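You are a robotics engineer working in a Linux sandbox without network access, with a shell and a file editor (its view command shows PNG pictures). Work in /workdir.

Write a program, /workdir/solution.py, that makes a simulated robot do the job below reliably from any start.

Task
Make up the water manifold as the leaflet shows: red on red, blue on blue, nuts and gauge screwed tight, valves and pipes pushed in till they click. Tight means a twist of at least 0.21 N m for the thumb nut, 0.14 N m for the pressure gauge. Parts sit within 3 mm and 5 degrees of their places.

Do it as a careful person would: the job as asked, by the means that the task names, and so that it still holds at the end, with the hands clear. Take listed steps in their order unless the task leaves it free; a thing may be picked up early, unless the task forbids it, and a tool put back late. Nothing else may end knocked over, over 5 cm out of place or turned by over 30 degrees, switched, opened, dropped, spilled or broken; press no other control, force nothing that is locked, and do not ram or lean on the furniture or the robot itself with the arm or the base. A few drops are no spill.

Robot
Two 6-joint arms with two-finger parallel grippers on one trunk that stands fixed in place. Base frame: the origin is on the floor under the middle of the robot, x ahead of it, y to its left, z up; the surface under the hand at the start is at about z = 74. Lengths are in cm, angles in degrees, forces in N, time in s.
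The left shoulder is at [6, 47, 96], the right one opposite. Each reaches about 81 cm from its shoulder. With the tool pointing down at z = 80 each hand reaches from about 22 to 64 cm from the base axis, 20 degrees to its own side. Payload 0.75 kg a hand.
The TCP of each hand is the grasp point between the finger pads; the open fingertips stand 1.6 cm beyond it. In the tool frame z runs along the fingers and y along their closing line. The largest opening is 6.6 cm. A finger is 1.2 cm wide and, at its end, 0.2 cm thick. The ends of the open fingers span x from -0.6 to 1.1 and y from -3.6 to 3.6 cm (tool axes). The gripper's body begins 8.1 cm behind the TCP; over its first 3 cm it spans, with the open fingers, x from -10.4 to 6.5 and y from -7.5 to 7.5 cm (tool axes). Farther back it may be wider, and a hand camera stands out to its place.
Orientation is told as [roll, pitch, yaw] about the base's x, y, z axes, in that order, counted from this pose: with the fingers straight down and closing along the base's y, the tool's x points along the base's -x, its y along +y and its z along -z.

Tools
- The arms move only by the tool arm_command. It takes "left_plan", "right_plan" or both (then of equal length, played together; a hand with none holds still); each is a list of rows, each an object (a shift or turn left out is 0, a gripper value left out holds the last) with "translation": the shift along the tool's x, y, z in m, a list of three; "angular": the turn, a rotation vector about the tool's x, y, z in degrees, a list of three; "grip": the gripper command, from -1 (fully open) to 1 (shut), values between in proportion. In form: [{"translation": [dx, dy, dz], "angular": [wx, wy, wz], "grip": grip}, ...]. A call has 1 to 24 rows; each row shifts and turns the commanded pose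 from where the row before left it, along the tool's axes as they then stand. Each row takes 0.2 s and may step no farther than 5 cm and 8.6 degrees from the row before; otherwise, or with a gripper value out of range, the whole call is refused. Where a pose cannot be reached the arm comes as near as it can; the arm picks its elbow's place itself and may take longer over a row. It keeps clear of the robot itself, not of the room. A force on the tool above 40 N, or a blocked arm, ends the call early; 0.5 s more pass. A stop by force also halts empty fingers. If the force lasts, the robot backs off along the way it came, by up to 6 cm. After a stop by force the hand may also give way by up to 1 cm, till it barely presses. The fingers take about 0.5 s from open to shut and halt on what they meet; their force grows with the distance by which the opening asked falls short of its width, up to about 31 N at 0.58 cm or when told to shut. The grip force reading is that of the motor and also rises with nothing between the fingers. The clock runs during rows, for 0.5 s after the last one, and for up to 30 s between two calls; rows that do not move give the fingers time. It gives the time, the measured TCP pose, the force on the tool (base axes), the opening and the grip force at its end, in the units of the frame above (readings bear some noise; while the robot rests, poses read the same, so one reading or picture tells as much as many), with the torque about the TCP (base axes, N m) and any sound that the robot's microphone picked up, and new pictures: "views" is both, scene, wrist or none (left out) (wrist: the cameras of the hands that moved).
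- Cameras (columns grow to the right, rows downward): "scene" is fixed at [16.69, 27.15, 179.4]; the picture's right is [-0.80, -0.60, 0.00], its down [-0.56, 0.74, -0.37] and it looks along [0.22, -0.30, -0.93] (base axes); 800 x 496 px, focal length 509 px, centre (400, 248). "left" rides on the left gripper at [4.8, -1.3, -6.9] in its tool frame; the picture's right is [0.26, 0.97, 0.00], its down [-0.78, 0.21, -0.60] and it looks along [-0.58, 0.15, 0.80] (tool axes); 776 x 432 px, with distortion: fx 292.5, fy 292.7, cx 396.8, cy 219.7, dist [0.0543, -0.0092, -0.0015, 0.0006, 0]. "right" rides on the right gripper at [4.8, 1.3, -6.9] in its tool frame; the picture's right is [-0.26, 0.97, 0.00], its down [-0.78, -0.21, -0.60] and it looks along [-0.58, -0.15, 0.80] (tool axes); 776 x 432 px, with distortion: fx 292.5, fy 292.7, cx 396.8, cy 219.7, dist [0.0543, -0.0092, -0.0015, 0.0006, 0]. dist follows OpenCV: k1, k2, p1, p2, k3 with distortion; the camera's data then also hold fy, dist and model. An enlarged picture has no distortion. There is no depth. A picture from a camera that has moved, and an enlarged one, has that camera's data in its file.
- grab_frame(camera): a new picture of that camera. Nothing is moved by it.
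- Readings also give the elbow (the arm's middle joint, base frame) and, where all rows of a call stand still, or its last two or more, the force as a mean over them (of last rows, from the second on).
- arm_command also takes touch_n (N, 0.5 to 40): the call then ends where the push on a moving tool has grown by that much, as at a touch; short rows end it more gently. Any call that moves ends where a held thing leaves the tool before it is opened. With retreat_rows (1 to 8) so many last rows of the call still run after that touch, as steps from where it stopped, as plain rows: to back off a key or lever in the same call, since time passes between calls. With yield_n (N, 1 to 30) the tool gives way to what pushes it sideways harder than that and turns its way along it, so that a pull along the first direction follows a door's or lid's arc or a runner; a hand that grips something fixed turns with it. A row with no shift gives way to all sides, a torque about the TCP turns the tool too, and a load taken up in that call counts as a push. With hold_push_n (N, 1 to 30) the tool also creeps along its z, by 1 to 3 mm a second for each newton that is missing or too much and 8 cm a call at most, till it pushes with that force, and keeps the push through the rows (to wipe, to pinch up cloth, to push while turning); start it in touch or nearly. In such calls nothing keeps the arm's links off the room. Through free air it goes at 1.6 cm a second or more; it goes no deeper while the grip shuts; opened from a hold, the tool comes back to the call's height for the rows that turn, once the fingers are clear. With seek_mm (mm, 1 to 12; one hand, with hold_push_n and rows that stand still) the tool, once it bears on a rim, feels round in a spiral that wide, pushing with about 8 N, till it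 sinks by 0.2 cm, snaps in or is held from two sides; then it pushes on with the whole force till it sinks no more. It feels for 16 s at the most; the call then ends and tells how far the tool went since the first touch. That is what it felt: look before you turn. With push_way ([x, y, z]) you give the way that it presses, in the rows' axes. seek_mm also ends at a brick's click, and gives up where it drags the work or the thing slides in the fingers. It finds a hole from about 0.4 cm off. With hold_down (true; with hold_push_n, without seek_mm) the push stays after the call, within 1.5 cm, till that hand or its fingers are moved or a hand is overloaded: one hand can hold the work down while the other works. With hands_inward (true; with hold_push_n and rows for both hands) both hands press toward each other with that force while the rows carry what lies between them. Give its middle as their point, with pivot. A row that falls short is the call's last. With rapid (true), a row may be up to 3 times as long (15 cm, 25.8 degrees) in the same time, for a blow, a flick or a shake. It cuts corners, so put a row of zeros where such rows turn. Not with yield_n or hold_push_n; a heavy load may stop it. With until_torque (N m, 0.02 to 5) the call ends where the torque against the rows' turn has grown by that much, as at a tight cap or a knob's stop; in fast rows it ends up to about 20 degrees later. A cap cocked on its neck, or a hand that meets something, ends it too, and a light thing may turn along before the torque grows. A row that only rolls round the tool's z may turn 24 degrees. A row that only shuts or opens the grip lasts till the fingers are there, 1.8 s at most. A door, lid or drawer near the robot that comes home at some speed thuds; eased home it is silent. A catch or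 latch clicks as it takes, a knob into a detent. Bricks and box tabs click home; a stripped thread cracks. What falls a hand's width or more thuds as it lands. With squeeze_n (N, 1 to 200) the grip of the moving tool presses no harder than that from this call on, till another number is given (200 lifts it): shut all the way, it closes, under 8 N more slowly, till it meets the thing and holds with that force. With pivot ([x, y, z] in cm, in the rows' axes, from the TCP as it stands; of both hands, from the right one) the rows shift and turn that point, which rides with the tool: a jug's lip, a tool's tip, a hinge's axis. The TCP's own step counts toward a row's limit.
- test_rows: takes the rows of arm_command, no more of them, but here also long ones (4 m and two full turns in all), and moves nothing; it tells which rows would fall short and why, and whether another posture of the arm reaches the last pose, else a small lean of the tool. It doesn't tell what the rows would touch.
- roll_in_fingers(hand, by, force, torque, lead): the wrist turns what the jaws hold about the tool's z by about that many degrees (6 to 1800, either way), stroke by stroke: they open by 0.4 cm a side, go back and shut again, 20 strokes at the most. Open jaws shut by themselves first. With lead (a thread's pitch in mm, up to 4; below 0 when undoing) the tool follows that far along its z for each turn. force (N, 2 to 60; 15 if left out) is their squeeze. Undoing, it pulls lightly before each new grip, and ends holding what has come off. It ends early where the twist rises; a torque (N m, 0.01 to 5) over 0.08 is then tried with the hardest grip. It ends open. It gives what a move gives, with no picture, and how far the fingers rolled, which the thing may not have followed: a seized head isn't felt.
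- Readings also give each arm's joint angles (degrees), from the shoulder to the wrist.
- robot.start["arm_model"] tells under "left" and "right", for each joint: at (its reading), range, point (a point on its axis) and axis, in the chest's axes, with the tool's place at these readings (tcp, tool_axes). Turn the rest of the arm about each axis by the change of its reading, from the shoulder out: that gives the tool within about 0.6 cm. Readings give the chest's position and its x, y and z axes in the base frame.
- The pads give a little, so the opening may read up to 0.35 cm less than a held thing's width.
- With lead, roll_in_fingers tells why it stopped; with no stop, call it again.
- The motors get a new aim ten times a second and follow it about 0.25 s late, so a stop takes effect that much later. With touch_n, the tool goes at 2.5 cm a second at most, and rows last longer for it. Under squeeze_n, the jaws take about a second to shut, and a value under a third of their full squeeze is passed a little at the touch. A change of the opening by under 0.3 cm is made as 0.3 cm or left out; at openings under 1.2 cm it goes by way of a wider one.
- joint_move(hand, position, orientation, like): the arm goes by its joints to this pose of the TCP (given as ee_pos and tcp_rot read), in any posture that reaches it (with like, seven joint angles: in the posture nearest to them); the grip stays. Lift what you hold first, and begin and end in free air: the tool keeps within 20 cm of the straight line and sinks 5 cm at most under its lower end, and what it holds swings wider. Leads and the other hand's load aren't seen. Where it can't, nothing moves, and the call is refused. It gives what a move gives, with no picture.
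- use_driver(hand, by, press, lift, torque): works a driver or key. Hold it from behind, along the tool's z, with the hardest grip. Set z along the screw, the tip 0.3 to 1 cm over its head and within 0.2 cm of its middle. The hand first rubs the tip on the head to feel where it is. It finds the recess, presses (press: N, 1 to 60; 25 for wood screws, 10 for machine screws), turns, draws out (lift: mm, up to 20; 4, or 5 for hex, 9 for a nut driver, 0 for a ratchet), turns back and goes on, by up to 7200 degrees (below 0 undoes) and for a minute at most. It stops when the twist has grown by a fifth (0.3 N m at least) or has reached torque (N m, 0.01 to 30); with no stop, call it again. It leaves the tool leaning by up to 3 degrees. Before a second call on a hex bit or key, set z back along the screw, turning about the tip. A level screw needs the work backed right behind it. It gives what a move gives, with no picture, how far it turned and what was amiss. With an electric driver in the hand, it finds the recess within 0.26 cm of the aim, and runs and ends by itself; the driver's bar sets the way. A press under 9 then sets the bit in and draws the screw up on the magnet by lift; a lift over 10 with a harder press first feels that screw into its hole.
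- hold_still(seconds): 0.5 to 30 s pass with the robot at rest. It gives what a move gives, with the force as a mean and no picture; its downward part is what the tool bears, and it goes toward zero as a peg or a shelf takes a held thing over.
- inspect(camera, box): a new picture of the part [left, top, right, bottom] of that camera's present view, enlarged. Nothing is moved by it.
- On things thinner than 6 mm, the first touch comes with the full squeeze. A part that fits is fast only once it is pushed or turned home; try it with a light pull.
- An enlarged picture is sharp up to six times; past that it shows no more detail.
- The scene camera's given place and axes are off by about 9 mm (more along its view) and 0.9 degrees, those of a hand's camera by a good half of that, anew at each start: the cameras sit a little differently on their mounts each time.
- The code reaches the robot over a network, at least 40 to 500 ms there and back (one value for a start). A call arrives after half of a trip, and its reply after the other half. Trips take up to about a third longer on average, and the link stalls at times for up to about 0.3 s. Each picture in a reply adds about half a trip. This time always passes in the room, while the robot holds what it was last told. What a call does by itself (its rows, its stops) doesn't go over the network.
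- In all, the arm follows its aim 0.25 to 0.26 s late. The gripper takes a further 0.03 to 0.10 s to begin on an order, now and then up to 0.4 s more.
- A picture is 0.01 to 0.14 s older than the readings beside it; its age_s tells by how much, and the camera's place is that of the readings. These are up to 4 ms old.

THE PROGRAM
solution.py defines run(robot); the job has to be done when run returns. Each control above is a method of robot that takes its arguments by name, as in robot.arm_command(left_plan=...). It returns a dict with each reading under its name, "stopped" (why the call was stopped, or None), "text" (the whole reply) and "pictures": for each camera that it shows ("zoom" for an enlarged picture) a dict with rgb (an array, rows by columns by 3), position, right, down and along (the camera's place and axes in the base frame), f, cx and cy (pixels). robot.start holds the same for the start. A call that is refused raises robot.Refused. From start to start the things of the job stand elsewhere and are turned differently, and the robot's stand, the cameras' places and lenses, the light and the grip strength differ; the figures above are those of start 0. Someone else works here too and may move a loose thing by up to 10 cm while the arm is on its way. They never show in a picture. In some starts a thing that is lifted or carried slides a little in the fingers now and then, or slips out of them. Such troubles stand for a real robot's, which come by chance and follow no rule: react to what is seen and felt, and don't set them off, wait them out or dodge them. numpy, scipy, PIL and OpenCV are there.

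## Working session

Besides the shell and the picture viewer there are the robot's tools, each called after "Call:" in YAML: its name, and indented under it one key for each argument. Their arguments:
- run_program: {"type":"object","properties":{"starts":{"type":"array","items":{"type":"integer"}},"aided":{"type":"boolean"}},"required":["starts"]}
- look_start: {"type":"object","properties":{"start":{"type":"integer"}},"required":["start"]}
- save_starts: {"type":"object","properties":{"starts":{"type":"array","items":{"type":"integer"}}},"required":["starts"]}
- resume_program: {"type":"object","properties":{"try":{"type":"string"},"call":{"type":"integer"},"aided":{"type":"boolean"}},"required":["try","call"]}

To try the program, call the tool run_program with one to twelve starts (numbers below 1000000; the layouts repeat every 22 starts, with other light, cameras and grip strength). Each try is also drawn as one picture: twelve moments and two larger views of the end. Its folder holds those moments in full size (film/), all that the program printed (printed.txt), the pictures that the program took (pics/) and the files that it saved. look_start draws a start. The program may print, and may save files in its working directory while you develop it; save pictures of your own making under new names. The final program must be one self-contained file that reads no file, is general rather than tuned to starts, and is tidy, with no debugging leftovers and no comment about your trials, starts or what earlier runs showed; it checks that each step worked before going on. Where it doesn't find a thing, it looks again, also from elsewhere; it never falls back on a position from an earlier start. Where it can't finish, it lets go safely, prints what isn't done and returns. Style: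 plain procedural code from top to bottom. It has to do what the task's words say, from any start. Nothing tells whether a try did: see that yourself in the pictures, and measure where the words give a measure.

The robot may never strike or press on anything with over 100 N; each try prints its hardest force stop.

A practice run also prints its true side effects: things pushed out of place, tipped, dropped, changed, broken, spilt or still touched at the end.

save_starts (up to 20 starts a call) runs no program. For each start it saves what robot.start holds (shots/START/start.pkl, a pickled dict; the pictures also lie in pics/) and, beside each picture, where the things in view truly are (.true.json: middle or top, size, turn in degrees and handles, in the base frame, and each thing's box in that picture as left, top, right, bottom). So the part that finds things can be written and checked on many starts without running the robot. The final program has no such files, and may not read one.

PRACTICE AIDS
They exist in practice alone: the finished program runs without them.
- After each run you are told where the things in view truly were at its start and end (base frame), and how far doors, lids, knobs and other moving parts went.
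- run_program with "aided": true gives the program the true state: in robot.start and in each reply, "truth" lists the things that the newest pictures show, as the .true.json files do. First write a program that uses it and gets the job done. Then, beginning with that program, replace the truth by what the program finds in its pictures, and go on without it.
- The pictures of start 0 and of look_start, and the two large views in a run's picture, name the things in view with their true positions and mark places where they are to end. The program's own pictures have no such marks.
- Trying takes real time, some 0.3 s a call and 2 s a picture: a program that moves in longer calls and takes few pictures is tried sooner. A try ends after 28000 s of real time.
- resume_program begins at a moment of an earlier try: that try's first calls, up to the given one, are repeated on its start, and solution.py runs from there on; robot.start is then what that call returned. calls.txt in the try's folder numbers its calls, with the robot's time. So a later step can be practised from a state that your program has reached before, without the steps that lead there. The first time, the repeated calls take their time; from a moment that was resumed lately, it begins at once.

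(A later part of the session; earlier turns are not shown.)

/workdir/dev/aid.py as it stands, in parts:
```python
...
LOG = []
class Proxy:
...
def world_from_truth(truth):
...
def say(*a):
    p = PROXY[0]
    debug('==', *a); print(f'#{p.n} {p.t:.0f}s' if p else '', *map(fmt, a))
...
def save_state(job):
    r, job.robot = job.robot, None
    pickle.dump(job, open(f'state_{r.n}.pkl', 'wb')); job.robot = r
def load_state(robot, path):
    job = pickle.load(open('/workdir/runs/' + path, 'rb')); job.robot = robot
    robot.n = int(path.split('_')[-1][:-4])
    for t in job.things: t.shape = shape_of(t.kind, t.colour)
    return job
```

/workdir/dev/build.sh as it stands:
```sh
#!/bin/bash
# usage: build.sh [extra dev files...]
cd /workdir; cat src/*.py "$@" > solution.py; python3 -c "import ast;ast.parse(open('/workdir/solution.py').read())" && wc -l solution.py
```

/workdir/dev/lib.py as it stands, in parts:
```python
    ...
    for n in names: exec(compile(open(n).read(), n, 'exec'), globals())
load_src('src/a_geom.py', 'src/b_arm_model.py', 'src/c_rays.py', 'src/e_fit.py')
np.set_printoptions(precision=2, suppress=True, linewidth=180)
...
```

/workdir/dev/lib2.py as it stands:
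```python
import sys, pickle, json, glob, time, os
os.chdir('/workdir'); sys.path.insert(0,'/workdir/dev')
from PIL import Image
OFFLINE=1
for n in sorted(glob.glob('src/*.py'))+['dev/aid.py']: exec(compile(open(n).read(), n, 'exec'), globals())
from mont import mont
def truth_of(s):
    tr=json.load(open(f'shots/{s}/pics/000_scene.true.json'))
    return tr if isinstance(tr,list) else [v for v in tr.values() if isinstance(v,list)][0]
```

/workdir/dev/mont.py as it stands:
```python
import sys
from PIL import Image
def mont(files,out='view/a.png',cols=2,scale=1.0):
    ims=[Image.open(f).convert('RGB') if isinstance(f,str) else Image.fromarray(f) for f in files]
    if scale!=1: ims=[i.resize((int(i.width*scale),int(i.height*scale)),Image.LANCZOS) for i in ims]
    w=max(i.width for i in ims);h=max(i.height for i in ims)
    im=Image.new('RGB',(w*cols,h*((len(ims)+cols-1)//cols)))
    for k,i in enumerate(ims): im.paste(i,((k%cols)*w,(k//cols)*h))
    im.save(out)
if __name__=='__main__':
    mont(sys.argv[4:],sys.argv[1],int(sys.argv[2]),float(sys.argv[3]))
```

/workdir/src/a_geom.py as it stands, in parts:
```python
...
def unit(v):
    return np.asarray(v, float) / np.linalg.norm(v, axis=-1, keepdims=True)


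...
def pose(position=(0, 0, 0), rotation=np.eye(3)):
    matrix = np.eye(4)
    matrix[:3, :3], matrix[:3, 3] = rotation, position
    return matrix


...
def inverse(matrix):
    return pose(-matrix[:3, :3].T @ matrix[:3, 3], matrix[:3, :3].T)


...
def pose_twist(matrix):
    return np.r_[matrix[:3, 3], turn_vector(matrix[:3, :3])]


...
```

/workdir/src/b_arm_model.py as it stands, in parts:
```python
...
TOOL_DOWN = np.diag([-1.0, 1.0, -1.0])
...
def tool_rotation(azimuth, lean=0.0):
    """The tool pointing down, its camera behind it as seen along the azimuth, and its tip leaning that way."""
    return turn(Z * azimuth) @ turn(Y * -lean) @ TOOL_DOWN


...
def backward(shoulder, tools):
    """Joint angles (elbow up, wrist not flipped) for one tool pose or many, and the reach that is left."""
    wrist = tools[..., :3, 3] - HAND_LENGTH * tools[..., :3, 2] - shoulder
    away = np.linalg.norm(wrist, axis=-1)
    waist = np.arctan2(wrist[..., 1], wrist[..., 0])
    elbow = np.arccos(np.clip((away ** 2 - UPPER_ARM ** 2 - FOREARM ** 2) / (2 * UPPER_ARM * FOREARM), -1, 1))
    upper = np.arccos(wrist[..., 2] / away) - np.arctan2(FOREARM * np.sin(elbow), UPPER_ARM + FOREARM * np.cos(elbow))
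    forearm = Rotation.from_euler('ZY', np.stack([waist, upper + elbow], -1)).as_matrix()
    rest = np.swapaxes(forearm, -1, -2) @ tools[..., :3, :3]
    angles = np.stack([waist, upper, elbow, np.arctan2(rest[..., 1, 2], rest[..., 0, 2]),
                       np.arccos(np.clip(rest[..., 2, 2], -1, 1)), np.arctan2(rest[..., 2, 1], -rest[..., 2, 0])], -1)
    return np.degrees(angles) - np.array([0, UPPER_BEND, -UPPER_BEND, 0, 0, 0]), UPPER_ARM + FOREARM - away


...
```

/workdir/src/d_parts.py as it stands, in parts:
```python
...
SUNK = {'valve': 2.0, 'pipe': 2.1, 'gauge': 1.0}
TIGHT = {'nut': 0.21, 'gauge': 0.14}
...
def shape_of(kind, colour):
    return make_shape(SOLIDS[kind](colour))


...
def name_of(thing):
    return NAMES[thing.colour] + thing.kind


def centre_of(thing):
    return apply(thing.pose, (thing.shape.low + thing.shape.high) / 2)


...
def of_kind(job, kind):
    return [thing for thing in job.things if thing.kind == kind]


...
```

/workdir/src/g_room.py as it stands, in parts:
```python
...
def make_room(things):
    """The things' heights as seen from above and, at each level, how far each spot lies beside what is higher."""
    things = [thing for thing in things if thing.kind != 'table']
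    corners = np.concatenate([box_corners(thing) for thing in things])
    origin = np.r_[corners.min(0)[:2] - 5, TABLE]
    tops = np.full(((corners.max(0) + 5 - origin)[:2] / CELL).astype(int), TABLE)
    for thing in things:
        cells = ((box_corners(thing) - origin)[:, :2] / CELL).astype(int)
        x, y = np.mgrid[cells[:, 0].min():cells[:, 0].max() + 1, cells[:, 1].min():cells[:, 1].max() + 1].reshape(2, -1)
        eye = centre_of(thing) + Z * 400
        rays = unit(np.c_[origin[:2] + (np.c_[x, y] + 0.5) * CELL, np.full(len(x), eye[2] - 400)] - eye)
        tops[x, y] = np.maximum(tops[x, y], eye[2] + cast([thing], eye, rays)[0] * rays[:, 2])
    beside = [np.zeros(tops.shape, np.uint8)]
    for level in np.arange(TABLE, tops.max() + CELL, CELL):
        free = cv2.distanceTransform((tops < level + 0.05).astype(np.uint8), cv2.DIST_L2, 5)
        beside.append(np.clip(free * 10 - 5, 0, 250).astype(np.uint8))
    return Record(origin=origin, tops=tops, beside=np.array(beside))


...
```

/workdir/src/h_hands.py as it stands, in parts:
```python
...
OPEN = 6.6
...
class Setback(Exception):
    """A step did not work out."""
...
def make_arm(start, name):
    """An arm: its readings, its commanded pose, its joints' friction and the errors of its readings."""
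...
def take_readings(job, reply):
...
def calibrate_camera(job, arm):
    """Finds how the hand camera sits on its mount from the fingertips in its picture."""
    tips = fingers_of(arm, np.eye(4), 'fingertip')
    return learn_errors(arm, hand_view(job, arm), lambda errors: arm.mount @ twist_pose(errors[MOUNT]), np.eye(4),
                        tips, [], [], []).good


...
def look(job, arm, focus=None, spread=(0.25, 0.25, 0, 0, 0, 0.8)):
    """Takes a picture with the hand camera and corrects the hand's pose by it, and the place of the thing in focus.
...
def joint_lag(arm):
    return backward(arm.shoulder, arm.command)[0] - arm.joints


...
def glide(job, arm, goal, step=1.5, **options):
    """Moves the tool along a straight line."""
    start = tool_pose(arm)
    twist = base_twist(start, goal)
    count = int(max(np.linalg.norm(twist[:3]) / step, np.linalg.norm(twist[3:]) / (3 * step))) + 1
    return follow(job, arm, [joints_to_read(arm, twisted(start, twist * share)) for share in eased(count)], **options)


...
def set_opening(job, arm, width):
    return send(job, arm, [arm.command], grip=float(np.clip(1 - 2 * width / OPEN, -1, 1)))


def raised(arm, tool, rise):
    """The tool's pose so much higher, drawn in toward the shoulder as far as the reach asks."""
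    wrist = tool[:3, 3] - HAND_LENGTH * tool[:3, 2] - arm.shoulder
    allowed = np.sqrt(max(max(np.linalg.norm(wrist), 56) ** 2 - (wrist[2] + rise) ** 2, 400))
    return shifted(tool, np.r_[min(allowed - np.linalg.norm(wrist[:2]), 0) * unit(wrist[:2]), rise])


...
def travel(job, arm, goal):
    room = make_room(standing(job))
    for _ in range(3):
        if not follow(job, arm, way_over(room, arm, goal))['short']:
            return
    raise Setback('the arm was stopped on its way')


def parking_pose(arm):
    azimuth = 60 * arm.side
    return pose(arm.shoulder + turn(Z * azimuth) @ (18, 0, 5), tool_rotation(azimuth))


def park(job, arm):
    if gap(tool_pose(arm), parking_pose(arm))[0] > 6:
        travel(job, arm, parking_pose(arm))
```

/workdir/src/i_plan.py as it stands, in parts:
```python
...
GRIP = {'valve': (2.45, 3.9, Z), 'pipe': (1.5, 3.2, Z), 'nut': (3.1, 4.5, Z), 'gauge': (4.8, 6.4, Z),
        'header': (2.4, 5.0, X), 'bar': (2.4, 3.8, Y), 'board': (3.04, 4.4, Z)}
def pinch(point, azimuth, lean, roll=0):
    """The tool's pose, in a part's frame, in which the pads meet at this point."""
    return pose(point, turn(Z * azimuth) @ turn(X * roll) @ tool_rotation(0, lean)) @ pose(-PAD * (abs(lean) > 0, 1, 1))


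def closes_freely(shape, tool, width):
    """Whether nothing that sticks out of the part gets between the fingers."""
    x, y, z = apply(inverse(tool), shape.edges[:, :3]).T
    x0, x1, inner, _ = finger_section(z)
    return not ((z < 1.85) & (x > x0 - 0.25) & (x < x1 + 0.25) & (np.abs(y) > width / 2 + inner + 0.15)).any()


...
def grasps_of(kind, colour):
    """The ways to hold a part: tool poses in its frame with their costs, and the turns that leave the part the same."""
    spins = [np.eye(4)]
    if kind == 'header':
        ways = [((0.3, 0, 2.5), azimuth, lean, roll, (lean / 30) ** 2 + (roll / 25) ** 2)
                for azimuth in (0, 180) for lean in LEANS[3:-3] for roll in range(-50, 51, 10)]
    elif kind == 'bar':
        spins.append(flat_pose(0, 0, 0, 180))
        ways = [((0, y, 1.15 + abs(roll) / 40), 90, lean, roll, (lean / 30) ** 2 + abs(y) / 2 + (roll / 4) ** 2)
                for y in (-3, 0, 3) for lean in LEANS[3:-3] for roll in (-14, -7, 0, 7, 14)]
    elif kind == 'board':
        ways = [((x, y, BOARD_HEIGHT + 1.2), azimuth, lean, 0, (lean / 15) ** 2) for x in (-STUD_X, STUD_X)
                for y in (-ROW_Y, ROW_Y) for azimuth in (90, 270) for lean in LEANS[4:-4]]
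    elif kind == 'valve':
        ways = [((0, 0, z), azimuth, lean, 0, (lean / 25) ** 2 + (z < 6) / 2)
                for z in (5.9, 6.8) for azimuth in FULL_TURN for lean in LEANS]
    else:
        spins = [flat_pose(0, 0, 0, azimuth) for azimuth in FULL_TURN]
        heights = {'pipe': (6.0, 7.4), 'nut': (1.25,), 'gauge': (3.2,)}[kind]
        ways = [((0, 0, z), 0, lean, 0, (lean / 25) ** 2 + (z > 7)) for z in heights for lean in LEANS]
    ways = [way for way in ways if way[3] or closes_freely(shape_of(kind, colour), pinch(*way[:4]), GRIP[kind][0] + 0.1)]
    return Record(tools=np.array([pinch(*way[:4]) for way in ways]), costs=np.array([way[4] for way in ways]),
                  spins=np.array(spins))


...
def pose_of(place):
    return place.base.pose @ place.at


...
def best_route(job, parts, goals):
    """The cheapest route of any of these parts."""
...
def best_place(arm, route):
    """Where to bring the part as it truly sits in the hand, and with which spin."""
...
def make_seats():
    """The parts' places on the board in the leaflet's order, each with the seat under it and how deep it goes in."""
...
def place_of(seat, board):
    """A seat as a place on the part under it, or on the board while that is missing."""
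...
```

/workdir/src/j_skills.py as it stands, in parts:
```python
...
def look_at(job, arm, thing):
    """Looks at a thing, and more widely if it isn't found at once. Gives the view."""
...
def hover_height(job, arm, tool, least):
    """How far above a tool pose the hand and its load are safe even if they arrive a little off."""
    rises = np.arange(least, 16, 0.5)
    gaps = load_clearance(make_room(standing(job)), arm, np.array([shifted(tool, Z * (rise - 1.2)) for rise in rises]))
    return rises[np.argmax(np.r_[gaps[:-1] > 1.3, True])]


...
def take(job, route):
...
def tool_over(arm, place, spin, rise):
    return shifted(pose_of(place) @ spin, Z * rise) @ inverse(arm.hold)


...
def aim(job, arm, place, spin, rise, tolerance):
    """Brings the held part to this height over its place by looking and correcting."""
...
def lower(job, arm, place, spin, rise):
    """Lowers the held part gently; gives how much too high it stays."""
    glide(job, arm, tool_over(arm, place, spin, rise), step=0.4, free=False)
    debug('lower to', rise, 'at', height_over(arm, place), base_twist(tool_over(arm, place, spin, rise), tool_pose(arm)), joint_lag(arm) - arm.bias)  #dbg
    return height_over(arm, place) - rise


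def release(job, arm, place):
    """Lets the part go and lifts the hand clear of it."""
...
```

```bash
cd /workdir && python3 - <<'EOF'
def edit(p,*pairs):
    s=open(p).read()
    for a,b in zip(pairs[::2],pairs[1::2]):
        assert a in s, a
        s=s.replace(a,b)
    open(p,'w').write(s)
open('dev/ed.py','w').write('''def edit(p,*pairs):
    s=open(p).read()
    for a,b in zip(pairs[::2],pairs[1::2]):
        assert s.count(a)==1, (s.count(a),a)
        s=s.replace(a,b)
    open(p,'w').write(s)
def redo(p,start,end,new):
    s=open(p).read(); i=s.index(start); j=s.index(end,i+1) if end else len(s)
    open(p,'w').write(s[:i]+new+s[j:])
''')
edit('src/b_arm_model.py',"""    forearm = Rotation.from_euler('ZY', np.stack([waist, upper + elbow], -1)).as_matrix()
    rest = np.swapaxes(forearm, -1, -2) @ tools[..., :3, :3]
""","""    forearm = Rotation.from_euler('ZY', np.stack([waist, upper + elbow], -1).reshape(-1, 2)).inv().as_matrix()
    rest = forearm.reshape(*waist.shape, 3, 3) @ tools[..., :3, :3]
""")
edit('src/g_room.py',"np.clip(free * 10 - 5, 0, 250)","(np.clip(free, 0.5, 25) * 10 - 5)")
edit('src/i_plan.py',"    return not ((z < 1.85) & (x > x0 - 0.25) & (x < x1 + 0.25) & (np.abs(y) > width / 2 + inner + 0.15)).any()",
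"    between = (z < 1.85) & (x > x0 - 0.25) & (x < x1 + 0.25) & (np.abs(y) < OPEN / 2)\n    return not (between & (np.abs(y) > width / 2 + inner + 0.15)).any()")
EOF
python3 dev/t1.py
```

```text
valve 390 0.07934045791625977
pipe 34 0.0032241344451904297
nut 17 0.0017578601837158203
gauge 17 0.0017900466918945312
header 242 0.010196208953857422
bar 165 0.007811069488525391
board 8 0.016028642654418945
604
red header   left  cost   0.7 lean  10 az    1 n1 -> board [34.8 -0.5 76. ] 0.1s
blue header  right cost   1.7 lean  22 az    1 n1 -> board [45.8 -0.3 76. ] 0.1s
bar          left  cost   3.6 lean  20 az  -89 n1 -> board [40.08 12.4  80.1 ] 0.2s
bar          right cost   2.8 lean  20 az   87 n1 -> board [ 40.52 -13.2   80.1 ] 0.1s
nut          left  cost   6.0 lean   0 az -134 n1 -> board [40.08 12.4  81.3 ] 0.2s
nut          right cost   1.5 lean   0 az -138 n1 -> board [ 40.52 -13.2   81.3 ] 0.1s
gauge        right cost  77.7 lean  20 az   -3 n72 -> board [39.97 -0.27 76.  ] 1.1s
gauge        left  cost  40.2 lean  20 az    4 n72 -> tray [44.84 35.34 76.4 ] 2.1s
gauge        left  cost   2.9 lean   0 az -103 n1 -> header [45.65  8.39 80.2 ] 2.2s
red valve    left  cost   2.2 lean  10 az    1 n1 -> header [34.75  2.4  80.  ] 0.3s
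red valve    left  cost   3.0 lean  20 az  -44 n1 -> header [34.85 -3.4  80.  ] 0.2s
red valve    left  cost   8.6 lean  40 az  166 n1 -> header [34.95 -9.19 80.  ] 0.1s
blue valve   right cost   7.6 lean  30 az -168 n1 -> header [45.75  2.6  80.  ] 0.5s
blue valve   right cost   2.9 lean  20 az -168 n1 -> header [45.85 -3.2  80.  ] 0.2s
blue valve   right cost   2.5 lean  10 az  177 n1 -> header [45.95 -9.   80.  ] 0.1s
red pipe     left  cost   2.2 lean  10 az    1 n1 -> valve [34.75  2.4  85.6 ] 0.5s
red pipe     left  cost   2.9 lean  20 az    1 n1 -> valve [34.85 -3.4  85.6 ] 0.4s
red pipe     left  cost   6.8 lean  30 az   16 n1 -> valve [34.95 -9.19 85.6 ] 0.2s
blue pipe    right cost   4.6 lean  40 az   87 n1 -> valve [45.75  2.6  85.6 ] 0.5s
blue pipe    right cost   3.4 lean  20 az  102 n1 -> valve [45.85 -3.2  85.6 ] 0.3s
blue pipe    right cost   2.6 lean  10 az   -3 n1 -> valve [45.95 -9.   85.6 ] 0.2s
```

```bash
cd /workdir && python3 - <<'EOF'
exec(open('dev/ed.py').read())
edit('src/i_plan.py',"    ways = [way for way in ways if way[3] or closes_freely(shape_of(kind, colour), pinch(*way[:4]), GRIP[kind][0] + 0.1)]",
"    if kind in SUNK or kind == 'nut':\n        ways = [way for way in ways if closes_freely(shape_of(kind, colour), pinch(*way[:4]), GRIP[kind][0] + 0.1)]")
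EOF
cat >> src/j_skills.py <<'EOF'
def get_bearings(job, arm, things):
    """Learns the errors of an arm's readings from its own fingertips and from views of these things."""
    for width in (3.0, OPEN):
        set_opening(job, arm, width)
        calibrate_camera(job, arm)
    for thing in things:
        way = (centre_of(thing) - arm.shoulder) * (1, 1, 0)
        spot = arm.shoulder + unit(way) * np.clip(np.linalg.norm(way) - 14, 25, 50)
        travel(job, arm, pose(spot, tool_rotation(np.degrees(np.arctan2(way[1], way[0])))))
        if look(job, arm)[1] < 0.5:
            raise Setback(f'the {arm.name} hand camera does not see the {name_of(thing)}')
    park(job, arm)


def enter(job, arm, place, spin):
    """Starts the held part in its place, and tries again where it lands on the rim."""
    travel(job, arm, raised(arm, tool_over(arm, place, spin, 0), hover_height(job, arm, tool_over(arm, place, spin, 0), place.depth + 1.5)))
    aim(job, arm, place, spin, place.depth + 1.5, 0.2)
    for _ in range(5):
        aim(job, arm, place, spin, place.depth + 0.4, 0.07)
        if arm.held.kind in TIGHT and place.seat:
            return lower(job, arm, place, spin, place.depth - 0.6)
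        if lower(job, arm, place, spin, place.depth - 0.8) < 0.45 or place.depth == 0:
            return
        glide(job, arm, tool_over(arm, place, spin, place.depth + 0.6), step=0.5)
    raise Setback(f'the {name_of(arm.held)} did not go in')


EOF
cat > dev/e10.py <<'EOF'
RESUME = None
def brief(r): return {k: v for k, v in r.items() if k not in ('pictures', 'truth', 'text') and not k.startswith(('left_', 'right_', 'chest'))}
def run(robot):
    robot = Proxy(robot)
    if RESUME: job = load_state(robot, RESUME)
    else:
        job = Record(robot=robot, arms=[make_arm(robot.start, n) for n in ('left', 'right')], things=world_from_truth(robot.start['truth']), random=np.random.default_rng(0), doubt=0, seats=make_seats())
        g = of_kind(job, 'gauge')[0]; g.pose = pose((67.1, -37.2, 74)); g.base = None
    board = of_kind(job, 'board')[0]
    try:
        if not RESUME:
            for arm in job.arms:
                p = parking_pose(arm)
                r = robot.joint_move(hand=arm.name, position=p[:3, 3].tolist(), orientation=Rotation.from_matrix(p[:3, :3] @ TOOL_DOWN).as_euler('xyz', True).tolist())
                take_readings(job, r); arm.command = p; say(brief(r), joint_lag(arm), r[arm.name + '_joint angles'])
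            for arm, tray in zip(job.arms, of_kind(job, 'tray')): get_bearings(job, arm, [tray, board])
            save_state(job)
        for seat in job.seats[:5]:
            while seat.part is None:
                route = best_route(job, [p for p in job.things if p.kind == seat.kind and p.colour == seat.colour and not p.seat], [place_of(seat, board)])
                arm, part = route.arm, route.part
                say('take', name_of(part), arm.name, route.cost)
                take(job, route)
                place, spin = best_place(arm, route)
                enter(job, arm, place, spin)
                save_state(job)
                if part.kind in TIGHT and place.seat: return
                short = lower(job, arm, place, spin, -0.5)
                release(job, arm, place)
                part.pose = pose_of(place) @ spin
                look_at(job, arm, part)
                say('put', name_of(part), short - 0.5, pose_twist(inverse(pose_of(place) @ spin) @ part.pose))
                if place.seat: part.seat, seat.part = seat, part
                save_state(job)
    finally:
        pickle.dump(LOG, open('z.pkl', 'wb'))
EOF
dev/build.sh dev/aid.py dev/e10.py
```

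```text
1464 solution.py
```

Call:
run_program:
  starts: [0]
  aided: true

```text
start 0: the program crashed; ended at 378 s after 191 calls; force stops 0; side effects: mf nut0 is still touched; picture: runs/011_start0/film.png
truly, at the start (base frame, cm): manifold backboard middle [40.3, -0.4, 78.3], turned -89.0 degrees; hot header middle [46.8, 38.2, 79.4], turned 1.0 degrees; clamp bar middle [54.1, 26.9, 77.0], turned 1.0 degrees; cold header middle [45.3, -44.5, 79.4], turned -3.0 degrees; clamp bar middle [52.8, -33.3, 77.0], turned -3.0 degrees; shutoff valve middle [34.0, 20.9, 78.2], turned -89.0 degrees; branch pipe middle [34.4, 27.9, 79.3], turned -89.0 degrees; shutoff valve middle [40.5, 21.1, 78.2], turned -89.0 degrees; branch pipe middle [40.9, 28.1, 79.3], turned -89.0 degrees; shutoff valve middle [47.0, 21.2, 78.2], turned -89.0 degrees; branch pipe middle [47.4, 28.2, 79.3], turned -89.0 degrees; thumb nut middle [60.4, 29.6, 77.2], turned -89.0 degrees; shutoff valve middle [32.8, -26.9, 78.2], turned -93.0 degrees; branch pipe middle [33.1, -33.9, 79.3], turned -93.0 degrees; shutoff valve middle [39.3, -27.2, 78.2], turned -93.0 degrees; branch pipe middle [39.6, -34.2, 79.3], turned -93.0 degrees
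truly, at the end (base frame, cm): manifold backboard middle [40.3, -0.5, 78.3], turned -89.0 degrees; hot header middle [34.8, -1.3, 79.0], turned -89.0 degrees; clamp bar middle [40.2, 12.3, 80.8], turned -89.0 degrees; cold header middle [45.8, -1.1, 79.0], turned -89.0 degrees; clamp bar middle [40.5, -13.2, 80.8], turned 91.0 degrees; shutoff valve middle [34.0, 20.9, 78.2], turned -89.0 degrees; branch pipe middle [34.4, 27.9, 79.3], turned -89.0 degrees; shutoff valve middle [40.5, 21.1, 78.2], turned -89.0 degrees; branch pipe middle [40.9, 28.1, 79.3], turned -89.0 degrees; shutoff valve middle [47.0, 21.2, 78.2], turned -89.0 degrees; branch pipe middle [47.4, 28.2, 79.3], turned -89.0 degrees; thumb nut middle [40.0, 12.3, 83.8], turned -45.0 degrees; shutoff valve middle [32.8, -26.9, 78.2], turned -93.0 degrees; branch pipe middle [33.1, -33.9, 79.3], turned -93.0 degrees; shutoff valve middle [39.3, -27.2, 78.2], turned -93.0 degrees; branch pipe middle [39.6, -34.2, 79.3], turned -93.0 degrees
#1 3s {'stopped': None, 'time_s': 3.1} [ 0.33 -1.08  0.15 -0.2  -0.27  0.25] [-59.6, -32.9, 0.0, 130.0, -0.2, 84.1, 0.3]
#2 6s {'stopped': None, 'time_s': 5.6} [-0.13 -0.94  0.11 -0.1   0.23  0.08] [-59.8, -33.0, 0.0, 130.0, 0.1, 83.6, 0.0]
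#22 52s take red header left 0.75
#73 136s put red header 0.02 [ 0.03  0.01  0.   -0.   -0.   -0.11]
#73 136s take blue header right 1.68
#108 203s put blue header 0.04 [-0.06  0.05  0.    0.    0.    0.17]
#108 203s take bar left 3.75
#140 268s put bar 0.08 [-0.06 -0.13 -0.    0.    0.   -0.06]
#140 268s take bar right 2.82
#167 326s put bar 0.10 [ 0.14 -0.04  0.    0.    0.    0.32]
#167 326s take nut left 5.93
Traceback (most recent call last):
  File "solution.py", line 1453, in run
    enter(job, arm, place, spin)
    ~~~~~^^^^^^^^^^^^^^^^^^^^^^^
  File "solution.py", line 1357, in enter
    aim(job, arm, place, spin, place.depth + 0.4, 0.07)
    ~~~^^^^^^^^^^^^^^^^^^^^^^^^^^^^^^^^^^^^^^^^^^^^^^^^
  File "solution.py", line 1314, in aim
    check_load(job, arm, look_at(job, arm, place.base))
                         ~~~~~~~^^^^^^^^^^^^^^^^^^^^^^
  File "solution.py", line 1239, in look_at
    raise Setback(f'the {name_of(thing)} is not where it was')
<run_path>.Setback: the board is not where it was
```

```bash
cd /workdir && sed -n '1,75p' runs/011_start0/debug.txt | cut -c1-130; echo ...; tail -32 runs/011_start0/debug.txt | cut -c1-130; ls runs/011_start0 | tr '\n' ' '
```

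```text
#1 3s == {'stopped': None, 'time_s': 3.1} [ 0.33 -1.08  0.15 -0.2  -0.27  0.25] [-59.6, -32.9, 0.0, 130.0, -0.2, 84.1, 0.3]
#2 6s == {'stopped': None, 'time_s': 5.6} [-0.13 -0.94  0.11 -0.1   0.23  0.08] [-59.8, -33.0, 0.0, 130.0, 0.1, 83.6, 0.0]
#8 16s look 914 0.87 [-0.21 -0.13  0.14 -3.56  0.93  0.21]
#10 21s look 1367 0.84 [ 0.41 -0.01 -0.08  0.24 -0.25  0.22]
#18 39s look 1110 0.84 [-0.05 -0.04  0.05 -0.5  -0.02 -4.  ]
#20 44s look 1489 0.89 [-0.27 -0.08  0.21  0.65  0.19  0.29]
#22 52s == take red header left 0.75
#26 62s look 623 0.82 [-0.09 -0.09 -0.06  0.05 -0.06 -0.11]
#26 62s   focus header 551 0.81 [ 0.02 -0.01 -0.   -0.   -0.    0.21]
#27 63s   settle 0.06 [-0.03  0.04 -0.05  0.13  0.19  0.01]
#28 64s look 670 0.83 [-0.02 -0.03  0.    0.04  0.   -0.01]
#28 64s   focus header 575 0.80 [ 0.   -0.02  0.    0.   -0.   -0.04]
#30 68s look 600 0.78 [-0.01 -0.01  0.01  0.05  0.01 -0.03]
#30 68s   focus header 544 0.77 [-0.02 -0.02 -0.   -0.    0.    0.09]
#31 69s   settle 0.05 [-0.02  0.02 -0.07  0.03 -0.06 -0.41]
#32 70s gripped 2.42 [-0.03  0.02 -0.13  0.02  0.04 -0.41]
#34 74s   settle 0.06 [ 0.03 -0.03  0.1  -0.03 -0.06 -0.  ]
#35 74s look 81 0.94 [ 0.02 -0.03 -0.06 -0.01  0.09  0.  ]
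#35 74s held 538 0.73 [-0.01 -0.03 -0.    0.37 -0.55 -0.02]
#38 83s look 685 0.71 [ 0.27  0.    0.03 -0.1  -0.02  0.06]
#38 83s   focus board 292 0.82 [ 0.03 -0.01  0.   -0.    0.   -0.25]
#38 83s held 525 0.53 [ 0.02 -0.01 -0.04  0.03  0.09 -0.13]
#38 83s aim 0.43
#39 85s   settle 0.27 [-0.08  0.15 -0.28  0.45  0.25 -0.16]
#40 86s   settle 0.15 [ 0.03 -0.12  0.18 -0.05 -0.05 -0.13]
#41 87s look 742 0.75 [ 0.04  0.04  0.03  0.04  0.03 -0.08]
#41 87s   focus board 283 0.94 [ 0.06 -0.01 -0.   -0.    0.   -0.04]
#41 87s held 517 0.55 [-0.    0.01 -0.   -0.03 -0.03 -0.09]
#41 87s aim 0.54
#42 90s   settle 0.23 [ 0.1  -0.13  0.23 -0.31 -0.27  0.06]
#43 91s   settle 0.10 [-0.03 -0.06  0.12 -0.11  0.04  0.11]
#44 92s   settle 0.18 [ 0.13  0.08 -0.05 -0.01 -0.07  0.13]
#45 94s   settle 0.12 [-0.01  0.08 -0.09  0.17  0.23 -0.13]
#46 94s look 650 0.74 [ 0.05  0.02 -0.02 -0.07 -0.04  0.  ]
#46 94s   focus board 280 0.84 [ 0.04 -0.02  0.    0.    0.   -0.04]
#46 94s held 526 0.52 [-0.   -0.01  0.    0.1  -0.06  0.01]
#46 94s aim 0.15
#47 96s   settle 0.16 [-0.05  0.07 -0.1   0.26 -0.01 -0.28]
#48 98s   settle 0.03 [-0.02 -0.01 -0.01 -0.02 -0.2   0.07]
#49 100s lower to 0.14 at 0.69 [ 0.02 -0.09  0.56 -0.42  0.06 -0.02] [ 0.08  2.03  0.31  0.22 -0.36 -0.08]
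#51 102s look 682 0.74 [ 0.03  0.01  0.02  0.02  0.04 -0.04]
#51 102s   focus board 278 0.86 [ 0.03 -0.01  0.   -0.    0.   -0.1 ]
#51 102s held 516 0.54 [ 0.01 -0.   -0.06  0.16  0.46  0.02]
#51 102s aim 0.16
#52 104s   settle 0.04 [ 0.04 -0.02 -0.01 -0.04  0.16 -0.01]
#53 106s lower to 0.14 at 0.78 [ 0.04 -0.06  0.65 -0.3  -0.26  0.13] [-0.08  2.21  0.22 -0.07 -0.3   0.29]
#55 108s look 695 0.72 [ 0.03  0.03 -0.   -0.02  0.03 -0.04]
#55 108s   focus board 267 0.89 [ 0.01 -0.    0.   -0.    0.   -0.02]
#55 108s held 516 0.53 [ 0.    0.   -0.01 -0.06  0.5  -0.01]
#55 108s aim 0.20
#56 111s   settle 0.38 [-0.19  0.21 -0.22  0.35  0.19 -0.36]
#57 112s   settle 0.11 [ 0.04  0.08 -0.1  -0.05  0.08 -0.14]
#58 113s   settle 0.10 [ 0.06  0.02 -0.01  0.06  0.21  0.22]
#59 115s   settle 0.12 [ 0.04 -0.1  -0.01  0.08 -0.28  0.11]
#60 116s lower to 0.14 at 0.79 [ 0.16 -0.24  0.65 -0.81 -0.24  0.19] [ 0.06  2.23  0.46  0.19 -0.01  0.13]
#62 119s look 677 0.75 [ 0.03  0.03  0.   -0.08  0.   -0.05]
#62 119s   focus board 254 0.91 [ 0.    0.07  0.   -0.    0.   -0.  ]
#62 119s held 472 0.54 [ 0.01  0.   -0.14  0.58  0.9   0.1 ]
#62 119s aim 0.30
#63 121s   settle 0.05 [ 0.    0.   -0.09  0.06 -0.18  0.07]
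#64 122s look 670 0.74 [ 0.02  0.04 -0.01 -0.05 -0.05 -0.02]
#64 122s   focus board 251 0.89 [ 0.02 -0.04 -0.    0.   -0.    0.13]
#64 122s held 473 0.50 [ 0.01  0.01 -0.01 -0.13  0.04  0.05]
#64 122s held 474 0.51 [ 0.01  0.01 -0.01 -0.16  0.05  0.07]
#64 122s aim 0.13
#65 125s   settle 0.16 [-0.05  0.07 -0.17  0.25  0.09 -0.22]
#66 126s   settle 0.15 [ 0.03 -0.13  0.1  -0.15  0.19  0.05]
#67 128s   settle 0.37 [ 0.2  -0.16  0.44 -0.43 -0.5   0.09]
#68 129s   settle 0.21 [-0.07  0.03 -0.38  0.26  0.19 -0.13]
#69 131s lower to 0.14 at 0.04 [-0.05  0.   -0.1  -0.09 -0.14  0.13] [-0.07  1.63  0.05 -0.13  0.26  0.27]
#70 132s lower to -0.50 at 0.02 [ 0.   -0.03  0.52 -0.09 -0.14  0.13] [ 0.21  2.14 -0.43 -0.2  -0.58  0.37]
#73 136s look 1340 0.71 [ 0.03 -0.   -0.    0.03 -0.04 -0.01]
#73 136s   focus header 351 0.60 [ 0.01 -0.03  0.   -0.    0.   -0.11]
#73 136s == put red header 0.02 [ 0.03  0.01  0.   -0.   -0.   -0.11]
#73 136s == take blue header right 1.68
...
#164 322s lower to -0.50 at 0.10 [ 0.18  0.1   0.6   0.19 -0.38  0.08] [ 0.15  1.79  0.57 -0.19 -0.56  0.48]
#167 326s look 880 0.86 [ 0.04  0.03  0.1  -0.11  0.06  0.04]
#167 326s   focus bar 141 0.87 [ 0.04  0.14  0.   -0.   -0.    0.32]
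#167 326s == put bar 0.10 [ 0.14 -0.04  0.    0.    0.    0.32]
#167 326s == take nut left 5.93
#173 348s look 502 0.76 [-0.02 -0.05 -0.04  0.17  0.14  0.12]
#173 348s   focus nut 77 0.56 [ 0.24 -0.18 -0.   -0.    0.    0.18]
#174 350s   settle 0.44 [-0.35  0.02 -0.65  0.3   0.71 -0.04]
#175 351s   settle 0.10 [ 0.04  0.08  0.06  0.08  0.33 -0.13]
#176 352s look 656 0.84 [-0.02 -0.02 -0.01  0.06  0.03 -0.02]
#176 352s   focus nut 85 0.69 [-0.14  0.21  0.   -0.    0.    0.18]
#177 354s   settle 0.06 [ 0.03 -0.03  0.05 -0.17 -0.3   0.05]
#179 357s look 367 0.77 [ 0.04  0.03  0.05  0.07 -0.05  0.01]
#179 357s   focus nut 97 0.76 [-0.02 -0.01 -0.   -0.    0.    0.04]
#180 359s   settle 0.06 [ 0.04  0.03 -0.04  0.05 -0.09  0.1 ]
#181 360s gripped 3.08 [-0.06  0.04 -0.25  0.1   0.27  0.1 ]
#183 363s look 280 0.85 [-0.03 -0.01 -0.01  0.02  0.05  0.04]
#183 363s held 84 0.94 [-0.03  0.03  0.08 -0.06  0.91 -0.68]
#185 369s look 747 0.52 [ 0.06 -0.05 -0.05 -0.03  0.14  0.16]
#185 369s   focus board 193 0.50 [-0.02  0.13 -0.    0.    0.    0.1 ]
#186 370s look 757 0.54 [ 0.02 -0.02 -0.   -0.    0.05  0.04]
#186 370s   focus board 193 0.51 [ 0.    0.11 -0.    0.    0.    0.14]
#186 370s held 80 0.90 [ 0.07 -0.01 -0.15 -0.05 -0.04  0.28]
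#186 370s aim 0.26
#187 372s   settle 0.14 [ 0.02 -0.07  0.3  -0.19 -0.18  0.09]
#188 373s look 771 0.54 [ 0.01 -0.    0.01 -0.03  0.05 -0.01]
#188 373s   focus board 204 0.53 [0.03 0.01 0.   0.   0.   0.06]
#188 373s held 81 0.84 [ 0.01 -0.   -0.02 -0.05  0.63  0.05]
#188 373s aim 0.59
#189 375s   settle 0.06 [-0.04  0.02 -0.09  0.04 -0.06  0.12]
#190 376s look 728 0.48 [0. 0. 0. 0. 0. 0.]
#191 378s look 737 0.47 [0. 0. 0. 0. 0. 0.]
calls.txt debug.txt film film.png pics printed.txt solution.py state_104.pkl state_108.pkl state_136.pkl state_140.pkl state_163.pkl state_167.pkl state_22.pkl state_69.pkl state_73.pkl v0026.jpg v0028.jpg v0030.jpg v0035.jpg v0038.jpg v0041.jpg v0046.jpg v0051.jpg v0055.jpg v0062.jpg v0064.jpg v0073.jpg v0079.jpg v0082.jpg v0084.jpg v0088.jpg v0091.jpg v0094.jpg v0099.jpg v0108.jpg v0114.jpg v0117.jpg v0120.jpg v0123.jpg v0125.jpg v0127.jpg v0131.jpg v0134.jpg v0140.jpg v0146.jpg v0148.jpg v0150.jpg v0154.jpg v0156.jpg v0158.jpg v0160.jpg v0167.jpg v0173.jpg v0176.jpg v0179.jpg v0183.jpg v0186.jpg v0188.jpg z.pkl 
```

```bash
cd /workdir && cat > dev/vm.sh <<'EOF'
#!/bin/bash
# vm.sh run cols scale n1 n2 ...
r=$(ls -d /workdir/runs/$1* | head -1); c=$2; s=$3; shift 3
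python3 /workdir/dev/mont.py /workdir/view/a.png $c $s $(for n in "$@"; do f=$(printf "$r/v%04d.jpg" $n); [ -f $f ] || f=$(ls $r/pics/$(printf %03d $n)_*.png | head -1); echo $f; done)
EOF
chmod +x dev/vm.sh; dev/vm.sh 011 2 1 46 64 134 188; sed -n '76,175p' runs/011_start0/debug.txt | grep -v -e look -e focus | cut -c1-130
```

```text
#80 158s   settle 0.35 [ 0.28 -0.19  0.13 -0.14 -0.24  0.23]
#81 159s   settle 0.09 [ 0.   -0.07  0.13 -0.14 -0.24 -0.16]
#85 165s gripped 2.44 [-0.05  0.05  0.15  0.24  0.12  0.15]
#87 168s   settle 0.09 [ 0.08 -0.    0.07 -0.09 -0.01 -0.07]
#88 169s held 399 0.67 [ 0.05 -0.01 -0.08 -3.34  0.79 -0.45]
#91 178s held 387 0.61 [ 0.01  0.   -0.02  0.04 -0.49 -0.07]
#91 178s aim 0.45
#92 180s   settle 0.34 [-0.13 -0.12 -0.44 -0.57  0.65  0.09]
#93 181s   settle 0.14 [ 0.06  0.03 -0.    0.25 -0.19 -0.23]
#94 182s held 386 0.62 [-0.01 -0.    0.01  0.1  -0.02  0.05]
#94 182s aim 0.49
#95 184s   settle 0.23 [-0.13  0.16  0.12 -0.03  0.07  0.11]
#96 186s   settle 0.12 [-0.01 -0.09 -0.13 -0.03  0.07  0.11]
#97 187s   settle 0.12 [ 0.08 -0.07 -0.   -0.23  0.04  0.01]
#98 189s   settle 0.09 [-0.04  0.08  0.03  0.   -0.22  0.01]
#99 190s held 387 0.59 [ 0.02  0.   -0.01 -0.01  0.25  0.  ]
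#99 190s aim 0.16
#100 192s   settle 0.13 [-0.05 -0.08 -0.2  -0.1   0.12 -0.04]
#101 193s   settle 0.13 [0.03 0.09 0.19 0.01 0.04 0.13]
#102 194s   settle 0.13 [ 0.02 -0.07 -0.08  0.13 -0.14 -0.34]
#103 196s   settle 0.16 [-0.06 -0.08 -0.2  -0.14  0.3   0.02]
#104 197s lower to 0.14 at 0.33 [ 0.08  0.08  0.18  0.42 -0.11 -0.33] [ 0.11  1.58  0.06 -0.15  0.27 -0.21]
#105 199s lower to -0.50 at 0.04 [ 0.08  0.08  0.53  0.12 -0.15 -0.23] [ 0.03  1.83  0.3   0.15 -0.45 -0.53]
#108 203s == put blue header 0.04 [-0.06  0.05  0.    0.    0.    0.17]
#108 203s == take bar left 3.75
#115 226s   settle 0.17 [-0.14 -0.03 -0.2   0.37  0.56  0.04]
#116 228s   settle 0.08 [-0.02  0.07 -0.05 -0.09 -0.15 -0.16]
#118 230s   settle 0.14 [-0.07  0.11 -0.11  0.22  0.07 -0.04]
#121 235s gripped 2.32 [-0.06  0.06  0.06 -0.05  0.03  0.24]
#123 238s held 234 0.96 [-0.05  0.01  0.08 -0.35 -0.61 -0.18]
#125 244s held 226 0.83 [ 0.13 -0.03 -0.13 -0.98  0.76 -0.61]
#125 244s aim 0.78
#126 246s   settle 0.20 [ 0.07 -0.09  0.33 -0.18 -0.25 -0.35]
#127 247s held 228 0.84 [ 0.    0.   -0.01  0.02  0.07 -0.04]
#127 247s aim 0.21
#128 250s   settle 0.20 [-0.05  0.14 -0.27  0.06  0.05  0.38]
#129 251s   settle 0.24 [-0.16  0.15  0.02  0.21  0.23 -0.27]
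#130 252s   settle 0.08 [ 0.07 -0.   -0.02  0.22 -0.17 -0.26]
#131 253s held 217 0.82 [-0.01  0.    0.01 -0.21 -0.   -0.11]
#131 253s aim 0.42
#132 255s   settle 0.11 [ 0.07 -0.05  0.09 -0.25 -0.12  0.37]
#133 257s   settle 0.06 [ 0.03  0.04 -0.05  0.11 -0.14 -0.08]
#134 258s held 226 0.83 [-0.02  0.    0.01 -0.58 -0.01 -0.21]
#134 258s aim 0.09
#135 260s   settle 0.06 [-0.02 -0.01  0.06 -0.12  0.04 -0.5 ]
#136 262s lower to 1.80 at 1.70 [ 0.04 -0.06 -0.1   0.12 -0.1  -0.22] [-0.13  0.98  0.49 -0.14 -0.06 -0.16]
#137 264s lower to -0.50 at 0.08 [ 0.19 -0.07  0.58  0.17 -0.48 -0.27] [ 0.21  1.64  0.78 -0.27 -0.81 -0.42]
#140 268s == put bar 0.08 [-0.06 -0.13 -0.    0.    0.   -0.06]
#140 268s == take bar right 2.82
#147 291s   settle 0.13 [-0.11  0.04 -0.11 -0.12  0.2  -0.09]
#151 297s   settle 0.04 [ 0.03  0.03  0.02  0.01 -0.05  0.04]
#152 298s gripped 2.32 [ 0.01  0.03 -0.03  0.    0.05  0.11]
#154 301s held 161 1.00 [ 0.    0.   -0.01 -0.61  0.18 -0.28]
#156 307s held 230 0.77 [ 0.03  0.02 -0.03  0.96 -0.03  0.25]
#156 307s aim 0.38
#157 310s   settle 0.03 [-0.01  0.02 -0.01  0.06  0.   -0.04]
#158 311s held 233 0.77 [ 0.01  0.   -0.    0.64 -0.07  0.26]
```

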